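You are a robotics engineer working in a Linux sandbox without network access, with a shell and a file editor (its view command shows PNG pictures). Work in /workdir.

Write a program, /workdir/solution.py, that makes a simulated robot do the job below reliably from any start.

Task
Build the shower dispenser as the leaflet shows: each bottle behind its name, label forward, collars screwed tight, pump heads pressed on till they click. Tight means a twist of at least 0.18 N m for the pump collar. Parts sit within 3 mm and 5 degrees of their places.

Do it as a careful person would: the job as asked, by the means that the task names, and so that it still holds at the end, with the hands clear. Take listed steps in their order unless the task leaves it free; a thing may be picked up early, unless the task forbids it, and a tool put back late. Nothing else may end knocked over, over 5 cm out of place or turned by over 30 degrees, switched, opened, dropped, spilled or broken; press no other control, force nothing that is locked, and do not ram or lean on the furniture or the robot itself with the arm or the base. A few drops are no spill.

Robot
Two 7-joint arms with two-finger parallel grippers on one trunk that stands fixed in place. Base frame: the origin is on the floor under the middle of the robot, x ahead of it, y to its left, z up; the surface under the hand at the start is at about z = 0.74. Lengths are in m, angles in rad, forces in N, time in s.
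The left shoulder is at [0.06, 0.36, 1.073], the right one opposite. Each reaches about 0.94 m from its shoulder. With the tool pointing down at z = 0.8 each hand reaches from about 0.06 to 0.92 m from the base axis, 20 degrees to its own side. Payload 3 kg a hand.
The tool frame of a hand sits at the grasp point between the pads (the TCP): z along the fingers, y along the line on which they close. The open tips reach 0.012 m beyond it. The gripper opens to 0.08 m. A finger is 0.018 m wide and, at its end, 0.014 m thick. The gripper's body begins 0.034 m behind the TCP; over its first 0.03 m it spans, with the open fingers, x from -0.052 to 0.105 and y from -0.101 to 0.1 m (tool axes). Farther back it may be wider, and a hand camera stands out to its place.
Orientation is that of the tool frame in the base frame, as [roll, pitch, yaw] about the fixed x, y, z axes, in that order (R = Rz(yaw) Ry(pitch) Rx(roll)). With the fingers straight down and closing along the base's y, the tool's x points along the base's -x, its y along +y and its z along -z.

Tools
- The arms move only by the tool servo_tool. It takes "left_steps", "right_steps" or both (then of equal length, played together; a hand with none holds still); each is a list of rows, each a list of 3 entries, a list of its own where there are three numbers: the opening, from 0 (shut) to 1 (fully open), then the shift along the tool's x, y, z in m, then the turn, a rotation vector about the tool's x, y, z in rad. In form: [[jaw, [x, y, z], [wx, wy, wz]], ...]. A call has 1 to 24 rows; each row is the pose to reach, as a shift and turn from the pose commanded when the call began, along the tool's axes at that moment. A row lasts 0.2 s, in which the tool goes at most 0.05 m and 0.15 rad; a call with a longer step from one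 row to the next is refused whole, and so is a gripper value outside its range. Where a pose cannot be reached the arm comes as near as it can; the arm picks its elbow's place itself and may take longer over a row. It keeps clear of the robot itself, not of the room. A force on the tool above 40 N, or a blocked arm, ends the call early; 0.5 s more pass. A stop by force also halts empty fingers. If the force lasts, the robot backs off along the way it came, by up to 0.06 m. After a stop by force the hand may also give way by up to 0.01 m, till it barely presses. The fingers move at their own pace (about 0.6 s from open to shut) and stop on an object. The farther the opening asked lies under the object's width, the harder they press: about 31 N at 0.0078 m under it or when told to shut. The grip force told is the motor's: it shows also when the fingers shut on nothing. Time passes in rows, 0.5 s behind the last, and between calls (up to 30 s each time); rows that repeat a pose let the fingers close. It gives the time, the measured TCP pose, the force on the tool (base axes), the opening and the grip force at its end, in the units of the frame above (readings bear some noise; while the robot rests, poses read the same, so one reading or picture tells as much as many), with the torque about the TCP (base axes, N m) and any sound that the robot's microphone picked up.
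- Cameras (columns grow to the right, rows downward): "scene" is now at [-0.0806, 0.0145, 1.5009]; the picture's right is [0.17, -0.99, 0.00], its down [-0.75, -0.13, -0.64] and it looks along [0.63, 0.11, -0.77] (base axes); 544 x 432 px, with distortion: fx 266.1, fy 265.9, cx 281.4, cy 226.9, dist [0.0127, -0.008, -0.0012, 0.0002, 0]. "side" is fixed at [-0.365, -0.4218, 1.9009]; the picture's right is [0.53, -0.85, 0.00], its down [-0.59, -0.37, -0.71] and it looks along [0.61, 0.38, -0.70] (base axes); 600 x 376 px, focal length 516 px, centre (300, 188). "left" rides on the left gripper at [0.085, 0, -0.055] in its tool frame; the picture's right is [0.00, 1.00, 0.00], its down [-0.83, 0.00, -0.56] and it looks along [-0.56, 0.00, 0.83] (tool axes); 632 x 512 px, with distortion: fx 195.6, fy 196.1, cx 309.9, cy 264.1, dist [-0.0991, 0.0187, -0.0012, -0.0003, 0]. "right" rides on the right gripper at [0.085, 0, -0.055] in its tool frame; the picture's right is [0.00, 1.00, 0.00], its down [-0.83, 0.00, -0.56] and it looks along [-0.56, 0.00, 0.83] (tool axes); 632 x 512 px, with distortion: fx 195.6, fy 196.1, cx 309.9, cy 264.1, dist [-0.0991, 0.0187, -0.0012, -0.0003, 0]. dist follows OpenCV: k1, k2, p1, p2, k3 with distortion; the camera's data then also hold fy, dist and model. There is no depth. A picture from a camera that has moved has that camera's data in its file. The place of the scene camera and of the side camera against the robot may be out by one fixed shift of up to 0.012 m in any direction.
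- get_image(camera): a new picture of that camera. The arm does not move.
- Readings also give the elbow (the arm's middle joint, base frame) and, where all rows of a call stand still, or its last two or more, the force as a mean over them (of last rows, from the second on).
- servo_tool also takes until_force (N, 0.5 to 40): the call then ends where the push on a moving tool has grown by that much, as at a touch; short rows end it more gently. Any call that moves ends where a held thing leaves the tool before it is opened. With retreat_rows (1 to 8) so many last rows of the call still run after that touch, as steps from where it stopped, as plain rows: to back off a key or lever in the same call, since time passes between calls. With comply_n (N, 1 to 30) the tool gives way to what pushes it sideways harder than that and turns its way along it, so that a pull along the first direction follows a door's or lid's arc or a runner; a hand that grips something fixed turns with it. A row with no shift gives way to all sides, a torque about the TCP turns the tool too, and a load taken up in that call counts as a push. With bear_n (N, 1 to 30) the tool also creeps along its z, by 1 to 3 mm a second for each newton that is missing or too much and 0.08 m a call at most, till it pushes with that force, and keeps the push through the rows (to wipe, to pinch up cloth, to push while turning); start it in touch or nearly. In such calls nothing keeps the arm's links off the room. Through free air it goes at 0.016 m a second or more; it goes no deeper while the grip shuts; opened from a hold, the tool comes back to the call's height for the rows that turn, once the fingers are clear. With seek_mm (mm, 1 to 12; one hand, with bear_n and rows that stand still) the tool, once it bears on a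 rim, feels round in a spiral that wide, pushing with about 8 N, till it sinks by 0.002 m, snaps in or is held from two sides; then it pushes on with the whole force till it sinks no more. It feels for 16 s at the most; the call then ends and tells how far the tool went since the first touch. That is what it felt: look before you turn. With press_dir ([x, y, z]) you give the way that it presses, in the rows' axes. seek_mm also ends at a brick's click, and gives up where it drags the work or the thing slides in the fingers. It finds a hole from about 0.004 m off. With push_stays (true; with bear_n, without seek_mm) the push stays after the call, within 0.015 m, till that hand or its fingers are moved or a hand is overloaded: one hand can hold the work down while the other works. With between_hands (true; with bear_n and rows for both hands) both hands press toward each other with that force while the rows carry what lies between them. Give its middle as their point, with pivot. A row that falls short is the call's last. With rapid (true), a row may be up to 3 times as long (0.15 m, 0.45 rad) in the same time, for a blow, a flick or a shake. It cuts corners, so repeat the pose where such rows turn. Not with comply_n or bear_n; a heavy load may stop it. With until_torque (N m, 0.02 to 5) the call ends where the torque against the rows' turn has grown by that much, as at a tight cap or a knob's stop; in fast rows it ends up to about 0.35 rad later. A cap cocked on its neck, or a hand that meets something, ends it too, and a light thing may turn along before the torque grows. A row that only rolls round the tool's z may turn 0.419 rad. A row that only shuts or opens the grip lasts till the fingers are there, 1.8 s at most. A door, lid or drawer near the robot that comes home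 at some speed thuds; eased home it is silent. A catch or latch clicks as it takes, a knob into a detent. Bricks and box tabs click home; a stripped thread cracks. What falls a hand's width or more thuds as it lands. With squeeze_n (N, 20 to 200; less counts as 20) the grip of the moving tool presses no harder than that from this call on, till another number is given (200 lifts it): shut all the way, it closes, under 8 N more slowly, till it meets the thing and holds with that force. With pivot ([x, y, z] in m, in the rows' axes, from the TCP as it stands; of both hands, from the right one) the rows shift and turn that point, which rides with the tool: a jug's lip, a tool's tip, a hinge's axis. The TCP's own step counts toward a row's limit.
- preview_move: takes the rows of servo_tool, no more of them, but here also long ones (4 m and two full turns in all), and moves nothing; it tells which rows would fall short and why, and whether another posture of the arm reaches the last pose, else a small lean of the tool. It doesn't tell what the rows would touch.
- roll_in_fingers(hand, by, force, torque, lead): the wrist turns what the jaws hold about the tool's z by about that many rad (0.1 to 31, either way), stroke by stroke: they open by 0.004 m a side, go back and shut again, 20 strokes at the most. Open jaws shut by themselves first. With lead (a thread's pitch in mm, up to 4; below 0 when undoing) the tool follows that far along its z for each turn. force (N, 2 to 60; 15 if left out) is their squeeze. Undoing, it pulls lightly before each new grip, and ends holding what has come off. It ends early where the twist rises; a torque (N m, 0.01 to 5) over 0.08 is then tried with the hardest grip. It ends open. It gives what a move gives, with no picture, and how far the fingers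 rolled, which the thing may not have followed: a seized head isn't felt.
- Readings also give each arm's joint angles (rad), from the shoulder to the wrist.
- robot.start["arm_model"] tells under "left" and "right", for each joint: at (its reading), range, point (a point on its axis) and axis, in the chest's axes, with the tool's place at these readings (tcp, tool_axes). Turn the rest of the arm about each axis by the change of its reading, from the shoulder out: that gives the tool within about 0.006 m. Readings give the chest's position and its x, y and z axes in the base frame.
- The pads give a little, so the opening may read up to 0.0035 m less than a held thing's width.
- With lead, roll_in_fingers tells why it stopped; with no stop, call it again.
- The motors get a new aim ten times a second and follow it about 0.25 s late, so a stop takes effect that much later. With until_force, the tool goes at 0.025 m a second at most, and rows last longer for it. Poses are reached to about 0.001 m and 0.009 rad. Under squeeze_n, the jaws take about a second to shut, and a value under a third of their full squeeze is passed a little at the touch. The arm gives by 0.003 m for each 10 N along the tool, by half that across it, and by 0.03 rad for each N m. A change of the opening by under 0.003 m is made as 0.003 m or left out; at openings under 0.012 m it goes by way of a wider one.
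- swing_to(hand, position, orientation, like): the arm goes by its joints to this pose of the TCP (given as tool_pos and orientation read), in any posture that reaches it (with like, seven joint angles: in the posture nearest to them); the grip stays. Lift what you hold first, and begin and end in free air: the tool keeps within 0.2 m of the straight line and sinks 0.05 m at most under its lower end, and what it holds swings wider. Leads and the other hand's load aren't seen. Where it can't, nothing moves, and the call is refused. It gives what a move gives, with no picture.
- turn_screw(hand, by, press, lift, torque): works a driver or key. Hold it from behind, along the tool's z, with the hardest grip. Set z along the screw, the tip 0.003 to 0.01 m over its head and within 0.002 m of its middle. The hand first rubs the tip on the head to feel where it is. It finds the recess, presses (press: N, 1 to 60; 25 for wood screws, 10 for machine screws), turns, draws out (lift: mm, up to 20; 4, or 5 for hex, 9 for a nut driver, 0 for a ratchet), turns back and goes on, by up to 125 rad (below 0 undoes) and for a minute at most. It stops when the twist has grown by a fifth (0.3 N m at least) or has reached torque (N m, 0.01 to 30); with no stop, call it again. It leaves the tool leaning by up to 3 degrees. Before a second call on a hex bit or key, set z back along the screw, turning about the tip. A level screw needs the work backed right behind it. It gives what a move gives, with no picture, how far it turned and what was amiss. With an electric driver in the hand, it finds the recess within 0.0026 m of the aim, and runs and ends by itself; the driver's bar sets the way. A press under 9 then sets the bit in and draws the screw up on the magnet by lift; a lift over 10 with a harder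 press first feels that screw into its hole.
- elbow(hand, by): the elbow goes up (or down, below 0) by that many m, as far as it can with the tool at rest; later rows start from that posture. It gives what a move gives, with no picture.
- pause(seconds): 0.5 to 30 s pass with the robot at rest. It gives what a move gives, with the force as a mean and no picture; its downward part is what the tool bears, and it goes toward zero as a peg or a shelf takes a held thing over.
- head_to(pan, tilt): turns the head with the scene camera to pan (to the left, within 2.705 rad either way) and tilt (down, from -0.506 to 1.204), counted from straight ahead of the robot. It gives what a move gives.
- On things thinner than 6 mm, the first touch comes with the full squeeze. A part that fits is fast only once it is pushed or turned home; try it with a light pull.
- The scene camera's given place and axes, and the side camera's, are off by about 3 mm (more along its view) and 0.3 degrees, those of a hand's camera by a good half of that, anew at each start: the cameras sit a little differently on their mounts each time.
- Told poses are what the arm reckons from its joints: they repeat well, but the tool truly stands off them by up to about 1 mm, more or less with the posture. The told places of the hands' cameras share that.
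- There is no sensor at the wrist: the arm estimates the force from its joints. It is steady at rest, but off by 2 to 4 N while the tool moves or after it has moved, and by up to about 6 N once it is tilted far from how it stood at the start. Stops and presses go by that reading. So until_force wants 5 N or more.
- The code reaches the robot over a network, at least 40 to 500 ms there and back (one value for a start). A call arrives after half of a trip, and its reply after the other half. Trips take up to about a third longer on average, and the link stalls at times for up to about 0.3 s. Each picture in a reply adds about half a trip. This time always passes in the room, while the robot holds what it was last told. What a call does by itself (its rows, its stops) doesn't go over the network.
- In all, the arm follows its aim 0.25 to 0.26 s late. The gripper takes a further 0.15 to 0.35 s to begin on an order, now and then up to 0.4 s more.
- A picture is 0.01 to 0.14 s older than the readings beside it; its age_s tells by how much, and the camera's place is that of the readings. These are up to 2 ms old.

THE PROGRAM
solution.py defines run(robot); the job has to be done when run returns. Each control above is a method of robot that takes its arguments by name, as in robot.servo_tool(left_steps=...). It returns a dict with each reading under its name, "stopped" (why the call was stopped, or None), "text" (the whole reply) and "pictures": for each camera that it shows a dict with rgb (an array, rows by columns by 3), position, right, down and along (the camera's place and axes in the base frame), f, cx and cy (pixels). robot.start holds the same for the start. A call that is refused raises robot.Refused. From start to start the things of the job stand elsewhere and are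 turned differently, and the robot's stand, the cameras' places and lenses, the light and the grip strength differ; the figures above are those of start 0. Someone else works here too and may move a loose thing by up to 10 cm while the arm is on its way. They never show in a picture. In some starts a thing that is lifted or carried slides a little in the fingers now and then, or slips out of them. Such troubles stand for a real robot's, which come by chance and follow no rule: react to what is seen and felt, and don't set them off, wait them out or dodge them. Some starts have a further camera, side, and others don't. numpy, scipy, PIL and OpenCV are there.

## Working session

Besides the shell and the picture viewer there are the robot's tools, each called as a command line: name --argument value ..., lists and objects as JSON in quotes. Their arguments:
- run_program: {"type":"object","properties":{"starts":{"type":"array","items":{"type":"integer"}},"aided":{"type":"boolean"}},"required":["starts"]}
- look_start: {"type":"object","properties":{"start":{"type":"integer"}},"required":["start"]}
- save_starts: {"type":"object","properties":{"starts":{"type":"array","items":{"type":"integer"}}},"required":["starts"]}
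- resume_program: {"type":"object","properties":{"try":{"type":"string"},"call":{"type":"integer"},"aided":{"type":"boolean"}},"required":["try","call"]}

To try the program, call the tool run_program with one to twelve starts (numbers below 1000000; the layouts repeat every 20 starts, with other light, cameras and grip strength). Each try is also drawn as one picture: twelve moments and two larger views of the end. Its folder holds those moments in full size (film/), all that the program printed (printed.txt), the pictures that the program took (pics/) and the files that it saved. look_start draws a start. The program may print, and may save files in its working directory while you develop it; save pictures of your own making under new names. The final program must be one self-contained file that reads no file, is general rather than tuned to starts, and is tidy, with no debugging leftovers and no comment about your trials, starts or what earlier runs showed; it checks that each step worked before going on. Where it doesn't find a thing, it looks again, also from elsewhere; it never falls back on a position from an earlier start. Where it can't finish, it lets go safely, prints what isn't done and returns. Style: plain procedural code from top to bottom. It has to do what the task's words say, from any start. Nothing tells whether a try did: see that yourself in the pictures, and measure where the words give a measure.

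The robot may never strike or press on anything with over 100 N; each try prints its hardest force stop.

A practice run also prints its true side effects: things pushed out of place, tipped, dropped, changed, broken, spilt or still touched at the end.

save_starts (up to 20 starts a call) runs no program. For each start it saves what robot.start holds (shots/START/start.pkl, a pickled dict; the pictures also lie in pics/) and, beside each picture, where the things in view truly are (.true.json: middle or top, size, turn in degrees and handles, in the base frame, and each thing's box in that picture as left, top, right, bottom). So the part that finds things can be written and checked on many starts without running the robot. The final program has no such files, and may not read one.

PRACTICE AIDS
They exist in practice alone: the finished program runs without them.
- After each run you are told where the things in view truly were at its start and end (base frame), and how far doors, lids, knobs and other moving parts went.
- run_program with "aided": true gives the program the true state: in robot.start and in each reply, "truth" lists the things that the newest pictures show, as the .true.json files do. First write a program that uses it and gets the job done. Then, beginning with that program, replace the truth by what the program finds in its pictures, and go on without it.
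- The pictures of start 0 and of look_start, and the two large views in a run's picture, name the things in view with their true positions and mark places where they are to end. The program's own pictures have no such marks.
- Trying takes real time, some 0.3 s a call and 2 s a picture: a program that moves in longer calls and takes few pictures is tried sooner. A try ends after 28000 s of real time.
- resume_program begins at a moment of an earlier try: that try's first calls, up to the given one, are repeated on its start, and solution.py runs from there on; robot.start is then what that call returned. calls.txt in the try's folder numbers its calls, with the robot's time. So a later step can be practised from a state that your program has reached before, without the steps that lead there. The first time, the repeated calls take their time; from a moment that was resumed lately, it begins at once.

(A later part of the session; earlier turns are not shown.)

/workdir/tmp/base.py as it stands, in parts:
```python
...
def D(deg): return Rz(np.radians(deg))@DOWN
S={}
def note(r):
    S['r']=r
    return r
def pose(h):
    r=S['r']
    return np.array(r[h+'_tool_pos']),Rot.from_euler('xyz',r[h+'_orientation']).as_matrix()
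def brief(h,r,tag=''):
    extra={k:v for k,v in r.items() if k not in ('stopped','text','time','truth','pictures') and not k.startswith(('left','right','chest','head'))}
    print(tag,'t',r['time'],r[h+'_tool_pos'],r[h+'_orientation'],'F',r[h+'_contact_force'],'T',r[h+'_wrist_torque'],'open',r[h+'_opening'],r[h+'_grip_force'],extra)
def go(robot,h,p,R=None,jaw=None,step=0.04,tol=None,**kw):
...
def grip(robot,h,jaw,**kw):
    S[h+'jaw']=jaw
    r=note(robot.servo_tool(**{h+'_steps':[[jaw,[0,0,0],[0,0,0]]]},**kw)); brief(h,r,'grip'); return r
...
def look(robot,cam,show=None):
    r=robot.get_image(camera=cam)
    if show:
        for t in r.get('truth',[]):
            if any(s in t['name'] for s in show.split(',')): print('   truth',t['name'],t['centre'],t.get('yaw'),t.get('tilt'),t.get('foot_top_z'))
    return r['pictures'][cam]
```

View /workdir/tmp/a.png

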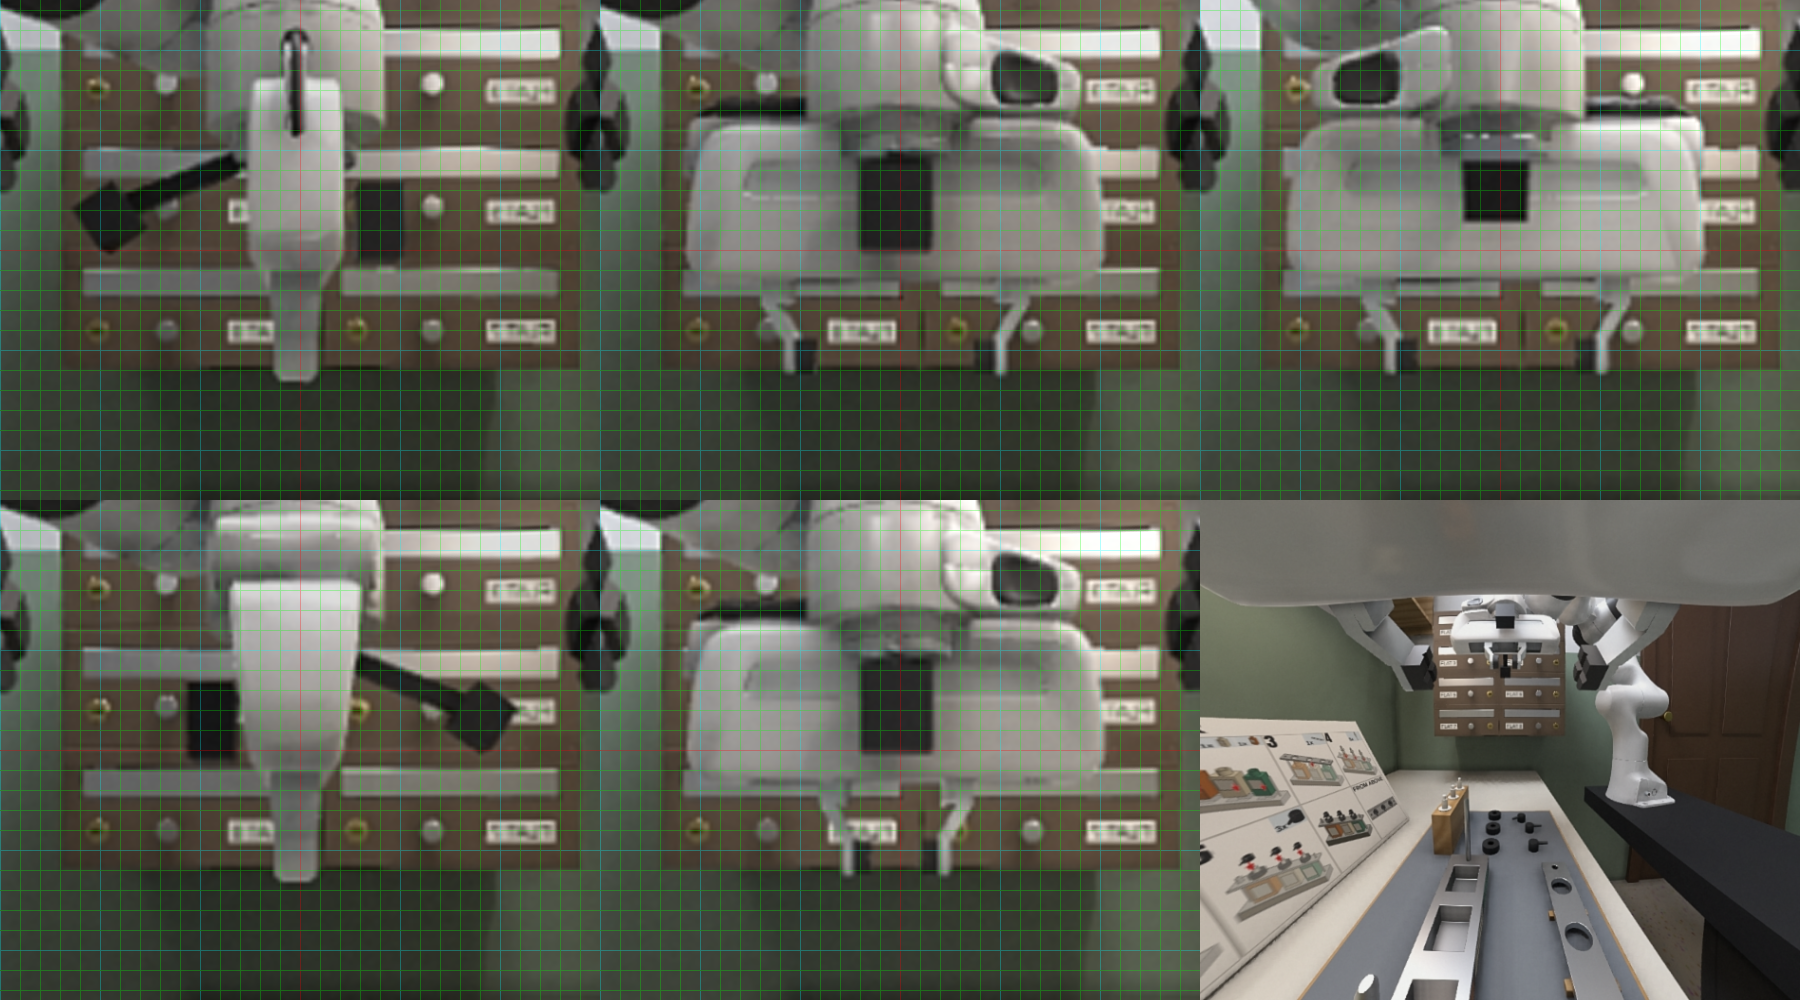

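View /workdir/runs/006_start0/film.png

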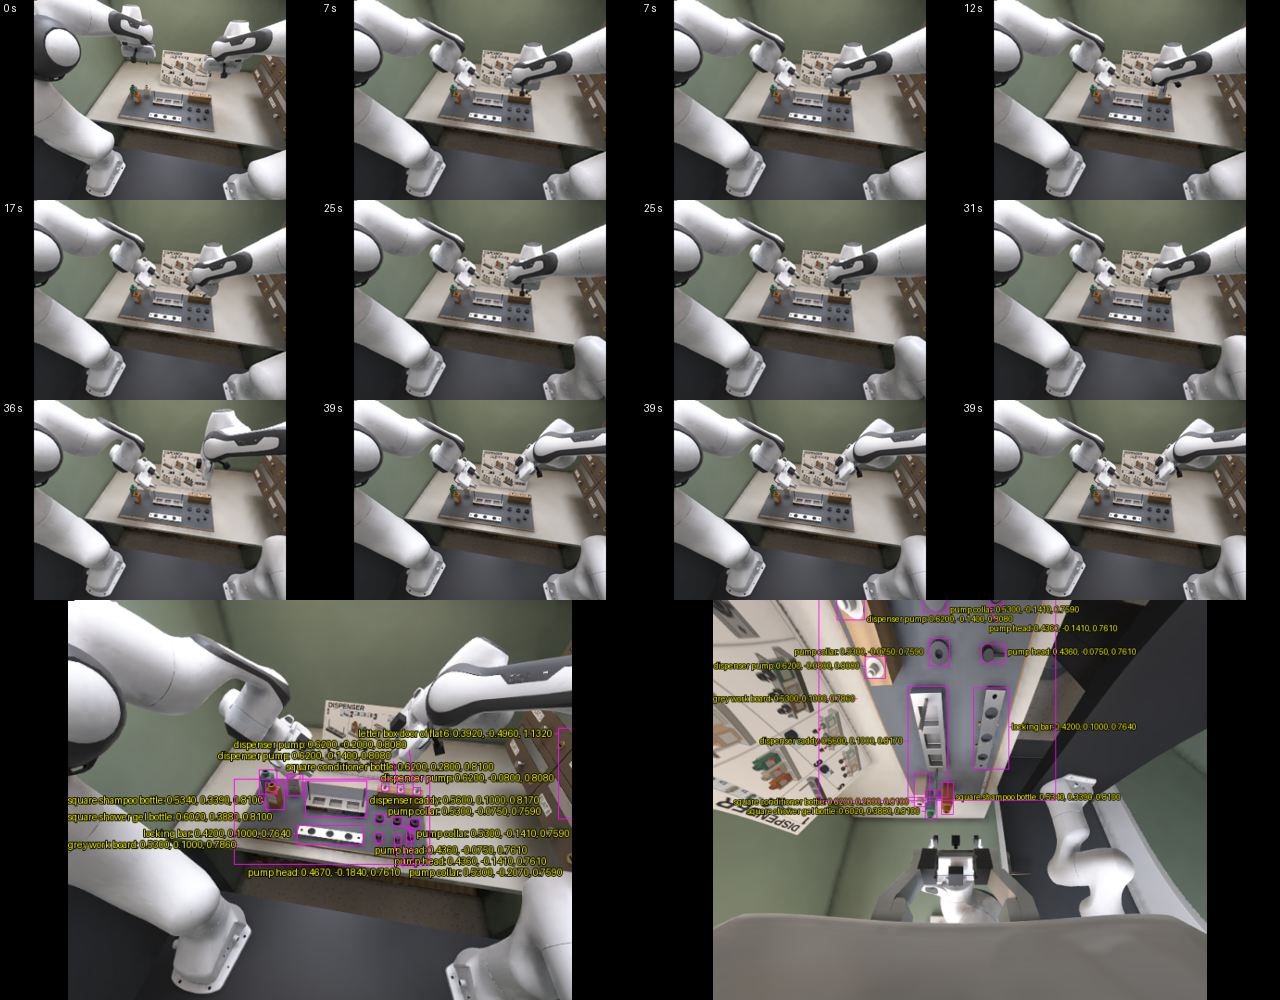

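```bash
cd /workdir; tail -22 runs/005_start0/calls.txt; head -3 runs/005_start0/calls.txt; cut -c1-150 runs/005_start0/printed.txt | head -32
cat tmp/base.py > solution.py; cat >> solution.py <<'E'
def run(robot):
    note(robot.start)
    C=np.array([0.56,0.10,0])
    h='right'
    y=-0.141
    go(robot,h,[0.53,y,0.95],D(0),jaw=0.7,tol=1)
    go(robot,h,[0.53,y,0.80],D(0),step=0.02)
    go(robot,h,[0.53,y,0.766],D(0),tol=0.0003,until_force=8)
    grip(robot,h,0)
    r=go(robot,h,[0.53,y,0.95],D(0)); brief(h,r,'lift')
    look(robot,h,'collar')
    t=C+[0,0.0,0]
    r=go(robot,h,[t[0],t[1],0.95],D(90),tol=1); brief(h,r,'above')
    r=go(robot,h,[t[0],t[1],0.925],D(90),tol=1); brief(h,r,'above')
    look(robot,h,'collar')
    r=go(robot,h,[t[0],t[1],0.87],D(90),until_force=8); brief(h,r,'down'); 
    look(robot,h,'collar')
    r=note(robot.roll_in_fingers(hand=h,by=20,force=30,torque=0.25,lead=3)); print(r['text'])
    look(robot,h,'collar')
E
```

```text
121 147.2 s servo_tool
122 147.4 s get_image
123 149.0 s servo_tool
124 150.3 s servo_tool
125 152.4 s servo_tool
126 152.5 s get_image
127 154.5 s servo_tool
128 158.0 s servo_tool
129 158.1 s get_image
130 160.2 s servo_tool
131 161.5 s servo_tool
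132 162.6 s servo_tool
133 162.8 s get_image
134 164.9 s servo_tool
135 167.1 s servo_tool
136 169.5 s servo_tool
137 171.1 s servo_tool
138 171.3 s get_image
139 173.5 s servo_tool
140 173.7 s get_image
141 175.4 s servo_tool
142 175.5 s get_image
1 2.0 s servo_tool
2 4.9 s servo_tool
3 5.1 s get_image
    err mm [-0.9 -0.2  0.3] mrad [-1.9993  0.4105 -3.2041]
    err mm [-0.6 -0.4  0.5] mrad [-1.9996  0.5939 -1.2043]
grip t 111.4 [0.6193, -0.0806, 0.8473] [-3.142, -0.002, -1.574] F [0.5, -0.2, 1.0] T [0.08, -0.04, -0.04] open 0.011 30.6 {}
lift t 113.5 [0.6188, -0.0806, 0.9854] [3.14, -0.002, -1.574] F [-1.4, -0.6, -1.2] T [0.02, -0.28, -0.2] open 0.011 31.0 {}
   truth dispenser pump [0.619, -0.08, 0.946] -90.0 0 [0.894, 0.999]
   truth dispenser pump [0.62, -0.14, 0.808] -90.0 0 [0.756, 0.86]
   truth dispenser pump [0.62, -0.2, 0.808] -90.0 0 [0.756, 0.86]
    err mm [-0.9 -1.2  0.5] mrad [-4.0025 -1.5862 -3.2005]
above t 115.8 [0.5591, 0.1668, 0.9855] [-3.14, -0.004, -1.574] F [-1.5, -0.6, -0.3] T [0.06, -0.14, -0.08] open 0.011 31.0 {}
down t 119.6 [0.559, 0.1676, 0.9152] [-3.142, -0.002, -1.572] F [0.3, -0.5, 0.3] T [0.06, 0.04, 0.02] open 0.011 30.6 {}
   truth dispenser pump [0.559, 0.168, 0.876] -90.0 0 [0.824, 0.928]
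   truth dispenser pump [0.62, -0.14, 0.808] -90.0 0 [0.756, 0.86]
   truth dispenser pump [0.62, -0.2, 0.808] -90.0 0 [0.756, 0.86]
STOP stopped in row 1 (right hand): the force on the tool changed by as much as was asked; the 
down t 122.1 [0.5589, 0.168, 0.8903] [-3.142, -0.002, -1.572] F [-0.4, -1.6, 1.7] T [0.29, 0.03, -0.09] open 0.011 30.6 {'stopped in row 1 (right hand
grip t 123.6 [0.5589, 0.168, 0.8903] [-3.142, -0.002, -1.572] F [-0.3, -1.6, 1.2] T [0.28, 0.03, -0.1] open 0.04 0.0 {}
   truth dispenser pump [0.559, 0.169, 0.851] -90.0 0 [0.799, 0.903]
   truth dispenser pump [0.62, -0.14, 0.808] -90.0 0 [0.756, 0.86]
   truth dispenser pump [0.62, -0.2, 0.808] -90.0 0 [0.756, 0.86]
    err mm [-1.1  0.4 -0.4] mrad [-1.9998  0.4085 -1.2041]
    err mm [-0.9 -0.3 -0.7] mrad [-1.9998  0.4085 -1.2041]
grip t 131.9 [0.6193, -0.1404, 0.847] [3.141, -0.002, -1.574] F [1.7, 0.7, 2.0] T [-0.12, 0.05, -0.02] open 0.011 31.1 {}
lift t 134.0 [0.6184, -0.1408, 0.9849] [3.141, -0.002, -1.574] F [-0.7, -0.6, 0.2] T [0.09, -0.16, 0.04] open 0.011 30.9 {}
   truth dispenser pump [0.559, 0.169, 0.851] -90.0 0 [0.799, 0.903]
   truth dispenser pump [0.619, -0.14, 0.946] -90.0 0 [0.894, 0.998]
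   truth dispenser pump [0.62, -0.2, 0.808] -90.0 0 [0.756, 0.86]
    err mm [-1.3 -1.   0.1] mrad [-3.999   0.5991 -3.2049]
above t 136.4 [0.5587, 0.099, 0.9851] [3.141, -0.004, -1.574] F [0.7, -1.0, -1.3] T [0.16, 0.08, -0.05] open 0.011 31.1 {}
down t 139.9 [0.559, 0.0997, 0.9149] [3.141, -0.002, -1.574] F [0.3, -1.7, 1.2] T [0.06, -0.07, -0.03] open 0.011 31.4 {}
   truth dispenser pump [0.559, 0.169, 0.851] -90.0 0 [0.799, 0.903]
   truth dispenser pump [0.559, 0.1, 0.876] -90.0 0 [0.824, 0.928]
   truth dispenser pump [0.62, -0.2, 0.808] -90.0 0 [0.756, 0.86]
```

resume_program --try "005_start0" --call 133 --aided true

```text
start 0: the program ran to its end; ended at 252 s after 13 calls; force stops 0; side effects: none; picture: runs/007_start0/film.png
truly, at the start (base frame, m): locking bar middle [0.42, 0.1, 0.764], turned -90.0 degrees; square shampoo bottle middle [0.534, 0.339, 0.81], turned -100.0 degrees; dispenser pump middle [0.62, -0.08, 0.808], turned -90.0 degrees; square conditioner bottle middle [0.62, 0.28, 0.81], turned -90.0 degrees; dispenser pump middle [0.62, -0.14, 0.808], turned -90.0 degrees; square shower gel bottle middle [0.602, 0.388, 0.81], turned 88.0 degrees; dispenser pump middle [0.62, -0.2, 0.808], turned -90.0 degrees; pump collar middle [0.53, -0.075, 0.759], turned -90.0 degrees; pump head middle [0.436, -0.075, 0.761], turned -90.0 degrees; pump collar middle [0.53, -0.141, 0.759], turned -90.0 degrees; pump head middle [0.436, -0.141, 0.761], turned -90.0 degrees; pump collar middle [0.53, -0.207, 0.759], turned -90.0 degrees; pump head middle [0.467, -0.184, 0.761], turned 123.0 degrees; letter flap of flat 7 middle [0.662, -0.496, 1.04], turned to -0.0 degrees (shut 0.0, open 80.0); letter box door of flat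 7 middle [0.662, -0.496, 1.007], turned to 0.0 degrees (shut 0.0, open 88.0); letter box lock of flat 7 middle [0.562, -0.51, 0.99], turned to 0.0 degrees (shut 0.0, open 90.0)
truly, at the end (base frame, m): locking bar middle [0.561, 0.1, 0.858], turned -90.0 degrees; square shampoo bottle middle [0.56, 0.169, 0.817], turned -90.0 degrees; dispenser pump middle [0.559, 0.169, 0.851], turned -90.0 degrees; square conditioner bottle middle [0.56, 0.1, 0.817], turned -88.0 degrees; dispenser pump middle [0.56, 0.1, 0.851], turned -93.0 degrees; square shower gel bottle middle [0.56, 0.032, 0.817], turned -91.0 degrees; dispenser pump middle [0.559, 0.031, 0.851], turned -90.0 degrees; pump collar middle [0.53, -0.075, 0.759], turned -90.0 degrees; pump head middle [0.436, -0.075, 0.761], turned -90.0 degrees; pump collar middle [0.56, 0.1, 0.873], turned -168.0 degrees; pump head middle [0.436, -0.141, 0.761], turned -90.0 degrees; pump collar middle [0.53, -0.207, 0.759], turned -90.0 degrees; pump head middle [0.467, -0.184, 0.761], turned 123.0 degrees; dispenser caddy middle [0.56, 0.1, 0.817], turned -90.0 degrees; grey work board middle [0.53, 0.1, 0.786], turned -90.0 degrees; shower dispenser leaflet middle [0.871, -0.001, 0.873], turned -93.0 degrees
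truly, parts that move: letter flap of flat 7 turns from 0 (shut) to 80 (open) degrees: -0 at the start, -0 to -0 on the way, -0 at the end; letter box door of flat 7 turns from 0 (shut) to 88 (open) degrees: 0 at the start, 0 to 0 on the way, 0 at the end; letter box lock of flat 7 turns from 0 (shut) to 90 (open) degrees: 0 at the start, 0 to 0 on the way, 0 at the end; letter flap of flat 8 turns from 0 (shut) to 80 (open) degrees: -0 at the start, -0 to -0 on the way, -0 at the end; letter box door of flat 8 turns from 0 (shut) to 88 (open) degrees: 0 at the start, 0 to 0 on the way, 0 at the end
 -0.11, 0.02] open 0.033 30.8 {}
   truth pump collar [0.53, -0.075, 0.759] -90.0 0 [0.752, 0.766]
   truth pump collar [0.529, -0.141, 0.944] -90.0 0 [0.937, 0.951]
   truth pump collar [0.53, -0.207, 0.759] -90.0 0 [0.752, 0.766]
    err mm [-0.7 -0.5 -1.4] mrad [ 1.999  -1.5939 -1.2053]
above t 177.2 [0.5593, 0.0995, 0.9486] [-3.14, 0.002, -1.572] F [-0.3, -1.5, -1.0] T [0.19, -0.2, -0.08] open 0.033 31.8 {}
    err mm [ 0.1 -0.2 -0.5] mrad [ 1.999  -1.5939 -1.2053]
above t 178.1 [0.5601, 0.0998, 0.9245] [-3.14, 0.002, -1.572] F [-1.4, -0.5, -0.6] T [0.04, -0.09, -0.04] open 0.033 30.7 {}
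   truth pump collar [0.53, -0.075, 0.759] -90.0 0 [0.752, 0.766]
   truth pump collar [0.56, 0.1, 0.918] 0.0 0 [0.911, 0.925]
   truth pump collar [0.53, -0.207, 0.759] -90.0 0 [0.752, 0.766]
STOP stopped in row 2 (right hand): the force on the tool changed by as much as was asked; the 
down t 181.0 [0.56, 0.1001, 0.8873] [3.142, 0.0, -1.572] F [-0.8, -0.1, 0.6] T [-0.07, -0.05, -0.09] open 0.033 31.1 {'stopped in row 2 (right hand)': "the force on the tool changed by as much as was asked; the commanded pose now lies on the row's line, as far along as the tool got"}
   truth pump collar [0.53, -0.075, 0.759] -90.0 0 [0.752, 0.766]
   truth pump collar [0.56, 0.101, 0.881] 0.0 1 [0.874, 0.889]
   truth pump collar [0.53, -0.207, 0.759] -90.0 0 [0.752, 0.766]
time: 252.1
left_tool_pos: [0.4503, 0.2999, 0.9993]
left_orientation: [-3.135, -0.004, 3.14]
left_contact_force: [-0.2, -1.3, -0.7]
left_mean force: [-0.21, -1.25, -0.7]
left_wrist_torque: [0.32, -0.04, -0.01]
left_opening: 0.0558
left_grip_force: 0.1
left_joint angles: [0.072, -0.365, 0.08, 2.655, 0.047, 0.853, 0.113]
left_elbow: [0.0239, 0.356, 1.398]
right_tool_pos: [0.56, 0.0995, 0.8806]
right_orientation: [3.14, 0.002, -1.613]
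right_contact_force: [-1.6, -1.4, 0.9]
right_mean force: [-1.59, -1.37, 1.0]
right_wrist_torque: [0.21, -0.29, -0.1]
right_opening: 0.0512
right_grip_force: 0.0
right_joint angles: [0.41, 0.658, 0.386, 1.677, -0.305, 0.866, -0.606]
right_elbow: [0.28, -0.2299, 1.2759]
chest position: [0.0002, -0.0001, 1.0729]
chest axes: [[1.0, 0.0, 0.0], [0.0, 1.0, 0.0], [0.0, 0.0, 1.0]]
head pan, tilt: [0.173, 0.873]
fingers rolled: 15.551
strokes: 8
stopped: the twist at the wrist rose to the torque asked for
   truth pump collar [0.53, -0.075, 0.759] -90.0 0 [0.752, 0.766]
   truth pump collar [0.56, 0.1, 0.873] -168.0 0 [0.866, 0.88]
   truth pump collar [0.53, -0.207, 0.759] -90.0 0 [0.752, 0.766]
```

```bash
cd /workdir; tail -5 runs/007_start0/calls.txt
cat tmp/base.py > solution.py; cat >> solution.py <<'E'
def run(robot):
    note(robot.start)
    h='right'
    S['rightjaw']=0
    for by in (1.0,2.0,3.0,8.0):
        r=note(robot.roll_in_fingers(hand=h,by=by,force=30,torque=0.25,lead=3)); brief(h,r,'roll')
        look(robot,h,'collar')
    p,R=pose(h)
    go(robot,h,p,D(140))
    grip(robot,h,0)
    for k in range(36):
        r=go(robot,h,p-[0,0,0.003*(k+1)*4/360],D(140-4*(k+1))); brief(h,r,'step %d'%k)
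        if k%4==3: look(robot,h,'collar,conditioner')
E
```

```text
142 178.3 s get_image
143 181.0 s servo_tool
144 181.1 s get_image
145 252.1 s roll_in_fingers
146 252.3 s get_image
```

resume_program --try "007_start0" --call 144 --aided true

```text
start 0: the program ran to its end; ended at 312 s after 55 calls; force stops 0; side effects: sd collar1 is still touched; picture: runs/008_start0/film.png
truly, at the start (base frame, m): locking bar middle [0.42, 0.1, 0.764], turned -90.0 degrees; square shampoo bottle middle [0.534, 0.339, 0.81], turned -100.0 degrees; dispenser pump middle [0.62, -0.08, 0.808], turned -90.0 degrees; square conditioner bottle middle [0.62, 0.28, 0.81], turned -90.0 degrees; dispenser pump middle [0.62, -0.14, 0.808], turned -90.0 degrees; square shower gel bottle middle [0.602, 0.388, 0.81], turned 88.0 degrees; dispenser pump middle [0.62, -0.2, 0.808], turned -90.0 degrees; pump collar middle [0.53, -0.075, 0.759], turned -90.0 degrees; pump head middle [0.436, -0.075, 0.761], turned -90.0 degrees; pump collar middle [0.53, -0.141, 0.759], turned -90.0 degrees; pump head middle [0.436, -0.141, 0.761], turned -90.0 degrees; pump collar middle [0.53, -0.207, 0.759], turned -90.0 degrees; pump head middle [0.467, -0.184, 0.761], turned 123.0 degrees; letter flap of flat 7 middle [0.662, -0.496, 1.04], turned to -0.0 degrees (shut 0.0, open 80.0); letter box door of flat 7 middle [0.662, -0.496, 1.007], turned to 0.0 degrees (shut 0.0, open 88.0); letter box lock of flat 7 middle [0.562, -0.51, 0.99], turned to 0.0 degrees (shut 0.0, open 90.0)
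truly, at the end (base frame, m): locking bar middle [0.56, 0.099, 0.858], turned -90.0 degrees; square shampoo bottle middle [0.56, 0.169, 0.817], turned -91.0 degrees; dispenser pump middle [0.559, 0.169, 0.851], turned -90.0 degrees; square conditioner bottle middle [0.56, 0.099, 0.817], turned -92.0 degrees; dispenser pump middle [0.56, 0.099, 0.851], turned -96.0 degrees; square shower gel bottle middle [0.56, 0.032, 0.817], turned -91.0 degrees; dispenser pump middle [0.559, 0.031, 0.851], turned -90.0 degrees; pump collar middle [0.53, -0.075, 0.759], turned -90.0 degrees; pump head middle [0.436, -0.075, 0.761], turned -90.0 degrees; pump collar middle [0.561, 0.099, 0.873], turned -72.0 degrees; pump head middle [0.436, -0.141, 0.761], turned -90.0 degrees; pump collar middle [0.53, -0.207, 0.759], turned -90.0 degrees; pump head middle [0.467, -0.184, 0.761], turned 123.0 degrees; dispenser caddy middle [0.56, 0.1, 0.817], turned -90.0 degrees; grey work board middle [0.53, 0.1, 0.786], turned -90.0 degrees; shower dispenser leaflet middle [0.871, -0.001, 0.873], turned -93.0 degrees
truly, parts that move: letter flap of flat 7 turns from 0 (shut) to 80 (open) degrees: -0 at the start, -0 to -0 on the way, -0 at the end; letter box door of flat 7 turns from 0 (shut) to 88 (open) degrees: 0 at the start, 0 to 0 on the way, 0 at the end; letter box lock of flat 7 turns from 0 (shut) to 90 (open) degrees: 0 at the start, 0 to 0 on the way, 0 at the end
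collar [0.53, -0.075, 0.759] -90.0 0 [0.752, 0.766]
   truth pump collar [0.56, 0.1, 0.873] -70.0 0 [0.866, 0.88]
   truth pump collar [0.53, -0.207, 0.759] -90.0 0 [0.752, 0.766]
step 24 t 301.9 [0.559, 0.0988, 0.8818] [3.14, 0.0, -2.438] F [-0.6, 1.1, -0.6] T [-0.06, -0.05, -0.01] open 0.0324 31.1 {}
step 25 t 302.7 [0.5594, 0.0986, 0.8818] [3.137, 0.0, -2.513] F [-2.4, -1.5, -1.0] T [0.33, -0.1, -0.03] open 0.032 31.1 {}
step 26 t 303.6 [0.559, 0.0988, 0.8818] [3.138, -0.002, -2.564] F [-1.7, -1.4, 2.0] T [0.25, 0.0, 0.39] open 0.032 31.3 {}
step 27 t 304.5 [0.5595, 0.0989, 0.8818] [3.136, 0.0, -2.637] F [-3.3, -0.2, -0.5] T [0.2, -0.15, 0.39] open 0.0324 30.7 {}
   truth square conditioner bottle [0.56, 0.1, 0.817] -92.0 0 [0.759, 0.875]
   truth pump collar [0.53, -0.075, 0.759] -90.0 0 [0.752, 0.766]
   truth pump collar [0.56, 0.099, 0.873] -71.0 0 [0.866, 0.88]
   truth pump collar [0.53, -0.207, 0.759] -90.0 0 [0.752, 0.766]
step 28 t 305.6 [0.5592, 0.0988, 0.8818] [3.14, -0.004, -2.707] F [-0.6, -0.6, 1.4] T [0.13, 0.01, 0.28] open 0.0328 30.6 {}
step 29 t 306.5 [0.5591, 0.099, 0.8818] [3.138, -0.003, -2.784] F [-2.2, -1.4, 0.2] T [0.2, -0.15, 0.23] open 0.0328 30.8 {}
step 30 t 307.4 [0.5594, 0.0989, 0.8819] [3.138, -0.003, -2.853] F [-1.9, -1.4, -0.7] T [0.22, 0.08, 0.14] open 0.0328 31.3 {}
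step 31 t 308.2 [0.5595, 0.0993, 0.8819] [3.136, 0.002, -2.927] F [-1.5, 0.6, -1.7] T [0.09, -0.31, 0.16] open 0.0328 30.9 {}
   truth square conditioner bottle [0.56, 0.1, 0.817] -92.0 0 [0.759, 0.875]
   truth pump collar [0.53, -0.075, 0.759] -90.0 0 [0.752, 0.766]
   truth pump collar [0.56, 0.099, 0.873] -71.0 0 [0.866, 0.88]
   truth pump collar [0.53, -0.207, 0.759] -90.0 0 [0.752, 0.766]
step 32 t 309.4 [0.5593, 0.0985, 0.8818] [3.138, 0.0, -3.002] F [-2.3, -1.3, -0.1] T [0.28, -0.08, -0.12] open 0.0324 30.6 {}
step 33 t 310.2 [0.5589, 0.0989, 0.8818] [3.14, 0.002, -3.059] F [-0.2, -0.8, -0.3] T [0.11, 0.06, 0.26] open 0.032 31.4 {}
step 34 t 311.1 [0.5589, 0.099, 0.8818] [3.138, -0.002, -3.122] F [-3.1, 0.3, -0.6] T [-0.02, 0.0, 0.45] open 0.0322 31.3 {}
step 35 t 312.0 [0.5591, 0.0987, 0.8818] [3.134, -0.002, 3.084] F [-0.4, 2.0, -0.2] T [0.15, 0.19, 0.33] open 0.0326 30.9 {}
   truth square conditioner bottle [0.56, 0.099, 0.817] -92.0 1 [0.759, 0.876]
   truth pump collar [0.53, -0.075, 0.759] -90.0 0 [0.752, 0.766]
   truth pump collar [0.561, 0.099, 0.873] -72.0 1 [0.866, 0.88]
   truth pump collar [0.53, -0.207, 0.759] -90.0 0 [0.752, 0.766]
```

```bash
cd /workdir; grep -v -e "0.53, -0" runs/008_start0/printed.txt | cut -c1-260
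```

```text
roll t 187.4 [0.5592, 0.1007, 0.8873] [3.138, 0.002, -2.571] F [-1.2, -0.3, -1.6] T [0.17, -0.13, -0.03] open 0.051 0.1 {'fingers rolled': 0.995, 'strokes': 1}
   truth pump collar [0.559, 0.1, 0.879] -54.0 0 [0.872, 0.886]
roll t 203.4 [0.5595, 0.1002, 0.8864] [3.138, 0.0, 2.768] F [-1.5, 1.0, -1.9] T [-0.04, -0.05, -0.1] open 0.0508 0.1 {'fingers rolled': 2.007, 'strokes': 3}
   truth pump collar [0.56, 0.1, 0.878] -169.0 0 [0.871, 0.885]
roll t 227.4 [0.56, 0.1003, 0.8851] [3.129, 0.007, 2.902] F [-0.8, -0.2, -0.5] T [0.08, -0.14, 0.06] open 0.0508 0.2 {'fingers rolled': 3.002, 'strokes': 3}
   truth pump collar [0.56, 0.1, 0.877] 19.0 0 [0.87, 0.884]
roll t 274.5 [0.5593, 0.0984, 0.8816] [-3.129, 0.023, -1.943] F [0.1, -0.5, -0.8] T [0.04, 0.03, 0.1] open 0.0512 0.0 {'fingers rolled': 7.383, 'strokes': 5}
   truth pump collar [0.56, 0.1, 0.873] -65.0 0 [0.866, 0.88]
grip t 278.1 [0.5597, 0.0985, 0.8824] [-3.135, -0.002, -0.698] F [1.4, 1.0, 2.6] T [0.24, -0.24, -0.07] open 0.0326 30.9 {}
step 0 t 278.9 [0.5598, 0.0988, 0.8824] [-3.136, 0.0, -0.768] F [2.5, -0.7, 2.5] T [0.31, -0.11, -0.11] open 0.0326 30.8 {}
step 1 t 279.8 [0.5598, 0.0993, 0.8824] [-3.14, 0.0, -0.838] F [1.9, 0.2, 1.7] T [0.17, 0.11, -0.08] open 0.0326 30.6 {}
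step 2 t 280.7 [0.5598, 0.0982, 0.8823] [-3.133, 0.002, -0.906] F [1.9, -1.1, 3.0] T [0.03, 0.02, -0.11] open 0.0326 30.8 {}
step 3 t 281.6 [0.5595, 0.0982, 0.8823] [-3.133, -0.002, -0.974] F [1.5, -0.6, 2.8] T [0.07, -0.14, -0.02] open 0.0326 30.7 {}
   truth square conditioner bottle [0.559, 0.1, 0.817] -90.0 1 [0.759, 0.875]
   truth pump collar [0.558, 0.1, 0.873] -18.0 1 [0.866, 0.881]
step 4 t 282.9 [0.5597, 0.0981, 0.8823] [-3.135, 0.003, -1.044] F [2.4, -0.5, 0.2] T [0.25, -0.14, 0.05] open 0.0326 30.5 {}
step 5 t 283.7 [0.5602, 0.098, 0.8822] [-3.138, 0.002, -1.117] F [2.0, -2.4, -0.7] T [0.24, 0.15, 0.02] open 0.0326 31.3 {}
step 6 t 284.6 [0.5602, 0.0981, 0.8822] [-3.14, 0.004, -1.185] F [-0.4, -1.7, 0.6] T [0.3, -0.32, 0.03] open 0.0326 31.1 {}
step 7 t 285.5 [0.5599, 0.0982, 0.8822] [-3.138, -0.003, -1.253] F [-1.3, -1.3, 1.1] T [-0.05, -0.22, -0.04] open 0.0326 31.1 {}
   truth square conditioner bottle [0.559, 0.1, 0.817] -90.0 0 [0.759, 0.875]
   truth pump collar [0.559, 0.1, 0.873] -34.0 0 [0.866, 0.88]
step 8 t 286.6 [0.5599, 0.0982, 0.8821] [-3.138, -0.002, -1.323] F [-0.3, 0.1, -0.7] T [-0.08, -0.07, -0.05] open 0.0326 31.3 {}
step 9 t 287.5 [0.5599, 0.0981, 0.8821] [-3.138, -0.002, -1.393] F [-0.5, -2.8, -1.0] T [0.2, -0.02, 0.02] open 0.0326 31.2 {}
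step 10 t 288.4 [0.5599, 0.0979, 0.882] [-3.14, 0.0, -1.47] F [-0.3, -0.8, -1.0] T [-0.02, -0.18, -0.09] open 0.0326 31.0 {}
step 11 t 289.2 [0.5599, 0.0986, 0.882] [-3.138, 0.0, -1.536] F [0.1, -2.7, 0.4] T [0.14, -0.08, -0.09] open 0.0326 31.3 {}
   truth square conditioner bottle [0.56, 0.1, 0.817] -91.0 0 [0.759, 0.875]
   truth pump collar [0.56, 0.1, 0.873] -50.0 0 [0.866, 0.88]
step 12 t 290.4 [0.5598, 0.0986, 0.882] [-3.139, 0.0, -1.602] F [-0.7, -2.5, -0.1] T [0.28, -0.05, -0.06] open 0.0326 30.7 {}
step 13 t 291.2 [0.5599, 0.0984, 0.8819] [-3.138, 0.0, -1.67] F [1.6, -2.5, -0.7] T [0.15, 0.04, 0.06] open 0.0326 31.5 {}
step 14 t 292.1 [0.5599, 0.0984, 0.8819] [-3.138, 0.0, -1.743] F [-1.8, 0.3, -1.8] T [-0.04, -0.26, 0.19] open 0.0324 30.8 {}
step 15 t 293.0 [0.5598, 0.0983, 0.8819] [-3.138, 0.0, -1.812] F [-0.2, -1.8, -1.9] T [0.06, -0.08, 0.05] open 0.032 31.1 {}
   truth square conditioner bottle [0.56, 0.1, 0.817] -92.0 0 [0.759, 0.875]
   truth pump collar [0.56, 0.1, 0.873] -60.0 0 [0.866, 0.88]
step 16 t 294.1 [0.5597, 0.0984, 0.8819] [-3.138, 0.0, -1.872] F [0.3, -0.9, 0.0] T [0.16, -0.02, 0.3] open 0.032 31.2 {}
step 17 t 295.1 [0.5596, 0.0982, 0.8819] [-3.14, 0.0, -1.943] F [-0.8, -1.3, -0.4] T [0.26, -0.13, 0.48] open 0.032 31.4 {}
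step 18 t 296.0 [0.5594, 0.0983, 0.8819] [-3.14, 0.0, -2.007] F [-0.2, -2.1, 1.5] T [0.3, -0.1, 0.44] open 0.032 31.5 {}
step 19 t 296.9 [0.5593, 0.0985, 0.8819] [-3.14, 0.0, -2.08] F [-0.1, -2.2, 0.8] T [0.34, -0.15, 0.39] open 0.0324 30.9 {}
   truth square conditioner bottle [0.56, 0.1, 0.817] -92.0 0 [0.759, 0.875]
   truth pump collar [0.56, 0.1, 0.873] -70.0 0 [0.866, 0.88]
step 20 t 298.0 [0.5593, 0.0983, 0.8819] [-3.142, 0.0, -2.149] F [-2.1, -1.2, 0.5] T [-0.01, -0.09, 0.39] open 0.0328 31.1 {}
step 21 t 298.9 [0.559, 0.0986, 0.8818] [-3.141, 0.0, -2.224] F [-0.3, -0.3, 0.2] T [0.03, 0.02, 0.23] open 0.0328 31.3 {}
step 22 t 299.8 [0.5593, 0.0988, 0.8818] [3.14, -0.002, -2.298] F [-1.3, -0.9, -0.3] T [0.22, -0.17, 0.26] open 0.0328 30.8 {}
step 23 t 300.6 [0.5592, 0.0989, 0.8818] [3.14, -0.002, -2.363] F [-0.8, -0.2, 1.1] T [0.09, -0.02, 0.23] open 0.0328 30.6 {}
   truth square conditioner bottle [0.56, 0.1, 0.817] -92.0 0 [0.759, 0.875]
   truth pump collar [0.56, 0.1, 0.873] -70.0 0 [0.866, 0.88]
step 24 t 301.9 [0.559, 0.0988, 0.8818] [3.14, 0.0, -2.438] F [-0.6, 1.1, -0.6] T [-0.06, -0.05, -0.01] open 0.0324 31.1 {}
step 25 t 302.7 [0.5594, 0.0986, 0.8818] [3.137, 0.0, -2.513] F [-2.4, -1.5, -1.0] T [0.33, -0.1, -0.03] open 0.032 31.1 {}
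step 26 t 303.6 [0.559, 0.0988, 0.8818] [3.138, -0.002, -2.564] F [-1.7, -1.4, 2.0] T [0.25, 0.0, 0.39] open 0.032 31.3 {}
step 27 t 304.5 [0.5595, 0.0989, 0.8818] [3.136, 0.0, -2.637] F [-3.3, -0.2, -0.5] T [0.2, -0.15, 0.39] open 0.0324 30.7 {}
   truth square conditioner bottle [0.56, 0.1, 0.817] -92.0 0 [0.759, 0.875]
   truth pump collar [0.56, 0.099, 0.873] -71.0 0 [0.866, 0.88]
step 28 t 305.6 [0.5592, 0.0988, 0.8818] [3.14, -0.004, -2.707] F [-0.6, -0.6, 1.4] T [0.13, 0.01, 0.28] open 0.0328 30.6 {}
step 29 t 306.5 [0.5591, 0.099, 0.8818] [3.138, -0.003, -2.784] F [-2.2, -1.4, 0.2] T [0.2, -0.15, 0.23] open 0.0328 30.8 {}
step 30 t 307.4 [0.5594, 0.0989, 0.8819] [3.138, -0.003, -2.853] F [-1.9, -1.4, -0.7] T [0.22, 0.08, 0.14] open 0.0328 31.3 {}
step 31 t 308.2 [0.5595, 0.0993, 0.8819] [3.136, 0.002, -2.927] F [-1.5, 0.6, -1.7] T [0.09, -0.31, 0.16] open 0.0328 30.9 {}
   truth square conditioner bottle [0.56, 0.1, 0.817] -92.0 0 [0.759, 0.875]
   truth pump collar [0.56, 0.099, 0.873] -71.0 0 [0.866, 0.88]
step 32 t 309.4 [0.5593, 0.0985, 0.8818] [3.138, 0.0, -3.002] F [-2.3, -1.3, -0.1] T [0.28, -0.08, -0.12] open 0.0324 30.6 {}
step 33 t 310.2 [0.5589, 0.0989, 0.8818] [3.14, 0.002, -3.059] F [-0.2, -0.8, -0.3] T [0.11, 0.06, 0.26] open 0.032 31.4 {}
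step 34 t 311.1 [0.5589, 0.099, 0.8818] [3.138, -0.002, -3.122] F [-3.1, 0.3, -0.6] T [-0.02, 0.0, 0.45] open 0.0322 31.3 {}
step 35 t 312.0 [0.5591, 0.0987, 0.8818] [3.134, -0.002, 3.084] F [-0.4, 2.0, -0.2] T [0.15, 0.19, 0.33] open 0.0326 30.9 {}
   truth square conditioner bottle [0.56, 0.099, 0.817] -92.0 1 [0.759, 0.876]
   truth pump collar [0.561, 0.099, 0.873] -72.0 1 [0.866, 0.88]
```

```bash
cd /workdir; tail -2 runs/008_start0/calls.txt
cat tmp/base.py > solution.py; cat >> solution.py <<'E'
def run(robot):
    note(robot.start)
    h='right'
    grip(robot,h,0.6)
    p,R=pose(h)
    go(robot,h,p+[0,0,0.07])
    go(robot,h,[0.4445,-0.141,0.95],D(0))
    go(robot,h,[0.4445,-0.141,0.80],D(0),jaw=0.5)
    look(robot,h)
    go(robot,h,[0.4445,-0.141,0.766],D(0),until_force=8,tol=1)
    look(robot,h)
    grip(robot,h,0)
    r=go(robot,h,[0.4445,-0.141,0.95],D(0)); brief(h,r,'lift')
    look(robot,h,'head')
    go(robot,h,[0.56,0.1,0.95],D(0))
    r=go(robot,h,[0.56,0.1,0.922],D(0),tol=1); brief(h,r,'above')
    look(robot,h,'head,dispenser pump')
    r=go(robot,h,[0.56,0.1,0.89],D(0),until_force=6); brief(h,r,'down')
    look(robot,h,'head,dispenser pump')
    z=S[h+'cmd'][0][2]
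    for k in range(12):
        r=go(robot,h,[0.56,0.1,z-0.001*(k+1)],D(0)); brief(h,r,'push')
        if k%3==2: look(robot,h,'head,dispenser pump')
        if r[h+'_contact_force'][2]>28: break
    grip(robot,h,0.5)
    go(robot,h,[0.56,0.1,0.95],D(0))
    look(robot,h,'head,dispenser pump')
E
```

```text
198 312.0 s servo_tool
199 312.2 s get_image
```

resume_program --try "007_start0" --call 146 --aided true

```text
start 0: the program ran to its end; ended at 286 s after 34 calls; force stops 0; side effects: none; picture: runs/009_start0/film.png
truly, at the start (base frame, m): locking bar middle [0.42, 0.1, 0.764], turned -90.0 degrees; square shampoo bottle middle [0.534, 0.339, 0.81], turned -100.0 degrees; dispenser pump middle [0.62, -0.08, 0.808], turned -90.0 degrees; square conditioner bottle middle [0.62, 0.28, 0.81], turned -90.0 degrees; dispenser pump middle [0.62, -0.14, 0.808], turned -90.0 degrees; square shower gel bottle middle [0.602, 0.388, 0.81], turned 88.0 degrees; dispenser pump middle [0.62, -0.2, 0.808], turned -90.0 degrees; pump collar middle [0.53, -0.075, 0.759], turned -90.0 degrees; pump head middle [0.436, -0.075, 0.761], turned -90.0 degrees; pump collar middle [0.53, -0.141, 0.759], turned -90.0 degrees; pump head middle [0.436, -0.141, 0.761], turned -90.0 degrees; pump collar middle [0.53, -0.207, 0.759], turned -90.0 degrees; pump head middle [0.467, -0.184, 0.761], turned 123.0 degrees; letter flap of flat 7 middle [0.662, -0.496, 1.04], turned to -0.0 degrees (shut 0.0, open 80.0); letter box door of flat 7 middle [0.662, -0.496, 1.007], turned to 0.0 degrees (shut 0.0, open 88.0); letter box lock of flat 7 middle [0.562, -0.51, 0.99], turned to 0.0 degrees (shut 0.0, open 90.0)
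truly, at the end (base frame, m): locking bar middle [0.561, 0.1, 0.858], turned -90.0 degrees; square shampoo bottle middle [0.56, 0.169, 0.817], turned -90.0 degrees; dispenser pump middle [0.559, 0.169, 0.851], turned -90.0 degrees; square conditioner bottle middle [0.561, 0.101, 0.817], turned -90.0 degrees; dispenser pump middle [0.56, 0.1, 0.851], turned -95.0 degrees; square shower gel bottle middle [0.56, 0.032, 0.817], turned -91.0 degrees; dispenser pump middle [0.559, 0.031, 0.851], turned -90.0 degrees; pump collar middle [0.53, -0.075, 0.759], turned -90.0 degrees; pump head middle [0.436, -0.075, 0.761], turned -90.0 degrees; pump collar middle [0.561, 0.101, 0.873], turned -169.0 degrees; pump head middle [0.552, 0.1, 0.907], turned -90.0 degrees; pump collar middle [0.53, -0.207, 0.759], turned -90.0 degrees; pump head middle [0.467, -0.184, 0.761], turned 123.0 degrees; dispenser caddy middle [0.56, 0.1, 0.817], turned -90.0 degrees; grey work board middle [0.53, 0.1, 0.786], turned -90.0 degrees; shower dispenser leaflet middle [0.871, -0.001, 0.873], turned -93.0 degrees
truly, parts that move: letter flap of flat 7 turns from 0 (shut) to 80 (open) degrees: -0 at the start, -0 to -0 on the way, -0 at the end; letter box door of flat 7 turns from 0 (shut) to 88 (open) degrees: 0 at the start, 0 to 0 on the way, 0 at the end; letter box lock of flat 7 turns from 0 (shut) to 90 (open) degrees: 0 at the start, 0 to 0 on the way, 0 at the end; letter box door of flat 8 turns from 0 (shut) to 88 (open) degrees: 0 at the start, 0 to 0 on the way, 0 at the end
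.002, 3.14] F [-0.8, -2.3, 9.2] T [0.11, -0.1, -0.08] open 0.0204 30.9 {}
   truth dispenser pump [0.559, 0.169, 0.851] -90.0 0 [0.799, 0.903]
   truth dispenser pump [0.56, 0.1, 0.851] -94.0 0 [0.799, 0.903]
   truth dispenser pump [0.559, 0.031, 0.851] -90.0 0 [0.799, 0.903]
   truth pump head [0.436, -0.075, 0.761] -90.0 0 [0.752, 0.77]
   truth pump head [0.552, 0.1, 0.909] -90.0 0 [0.9, 0.918]
   truth pump head [0.467, -0.184, 0.761] 123.0 0 [0.752, 0.77]
push t 276.9 [0.5606, 0.1006, 0.9141] [3.138, 0.002, 3.14] F [-2.4, -2.3, 9.9] T [0.05, -0.14, -0.04] open 0.0204 31.3 {}
push t 277.8 [0.5603, 0.1002, 0.914] [3.136, 0.003, 3.14] F [-2.6, -1.3, 9.6] T [0.08, -0.19, -0.03] open 0.0204 30.5 {}
push t 278.7 [0.5602, 0.1005, 0.9137] [3.136, 0.003, 3.14] F [-2.4, -2.3, 11.8] T [0.0, -0.2, 0.02] open 0.0204 31.0 {}
   truth dispenser pump [0.559, 0.169, 0.851] -90.0 0 [0.799, 0.903]
   truth dispenser pump [0.56, 0.1, 0.851] -94.0 0 [0.799, 0.903]
   truth dispenser pump [0.559, 0.031, 0.851] -90.0 0 [0.799, 0.903]
   truth pump head [0.436, -0.075, 0.761] -90.0 0 [0.752, 0.77]
   truth pump head [0.552, 0.101, 0.908] -90.0 0 [0.899, 0.917]
   truth pump head [0.467, -0.184, 0.761] 123.0 0 [0.752, 0.77]
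push t 279.8 [0.5608, 0.1002, 0.9134] [3.136, 0.003, 3.14] F [-3.5, -2.6, 13.4] T [0.0, -0.09, 0.05] open 0.0204 30.6 {}
push t 280.7 [0.5606, 0.1005, 0.9133] [3.136, 0.003, 3.14] F [-2.5, -3.1, 13.8] T [-0.06, -0.02, 0.04] open 0.0204 31.1 {}
push t 281.6 [0.5606, 0.1003, 0.9129] [3.135, 0.005, 3.14] F [-2.5, -3.7, 14.4] T [0.12, -0.04, 0.09] open 0.0204 30.5 {}
   truth dispenser pump [0.559, 0.169, 0.851] -90.0 0 [0.799, 0.903]
   truth dispenser pump [0.561, 0.1, 0.851] -95.0 0 [0.799, 0.903]
   truth dispenser pump [0.559, 0.031, 0.851] -90.0 0 [0.799, 0.903]
   truth pump head [0.436, -0.075, 0.761] -90.0 0 [0.752, 0.77]
   truth pump head [0.552, 0.101, 0.907] -90.0 0 [0.898, 0.917]
   truth pump head [0.467, -0.184, 0.761] 123.0 0 [0.752, 0.77]
grip t 284.1 [0.5604, 0.1002, 0.913] [3.136, 0.004, 3.14] F [-0.2, -1.1, -1.0] T [0.08, 0.0, 0.08] open 0.0402 0.0 {}
   truth dispenser pump [0.559, 0.169, 0.851] -90.0 0 [0.799, 0.903]
   truth dispenser pump [0.56, 0.1, 0.851] -95.0 0 [0.799, 0.903]
   truth dispenser pump [0.559, 0.031, 0.851] -90.0 0 [0.799, 0.903]
   truth pump head [0.436, -0.075, 0.761] -90.0 0 [0.752, 0.77]
   truth pump head [0.552, 0.1, 0.907] -90.0 0 [0.898, 0.917]
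   truth pump head [0.467, -0.184, 0.761] 123.0 0 [0.752, 0.77]
```

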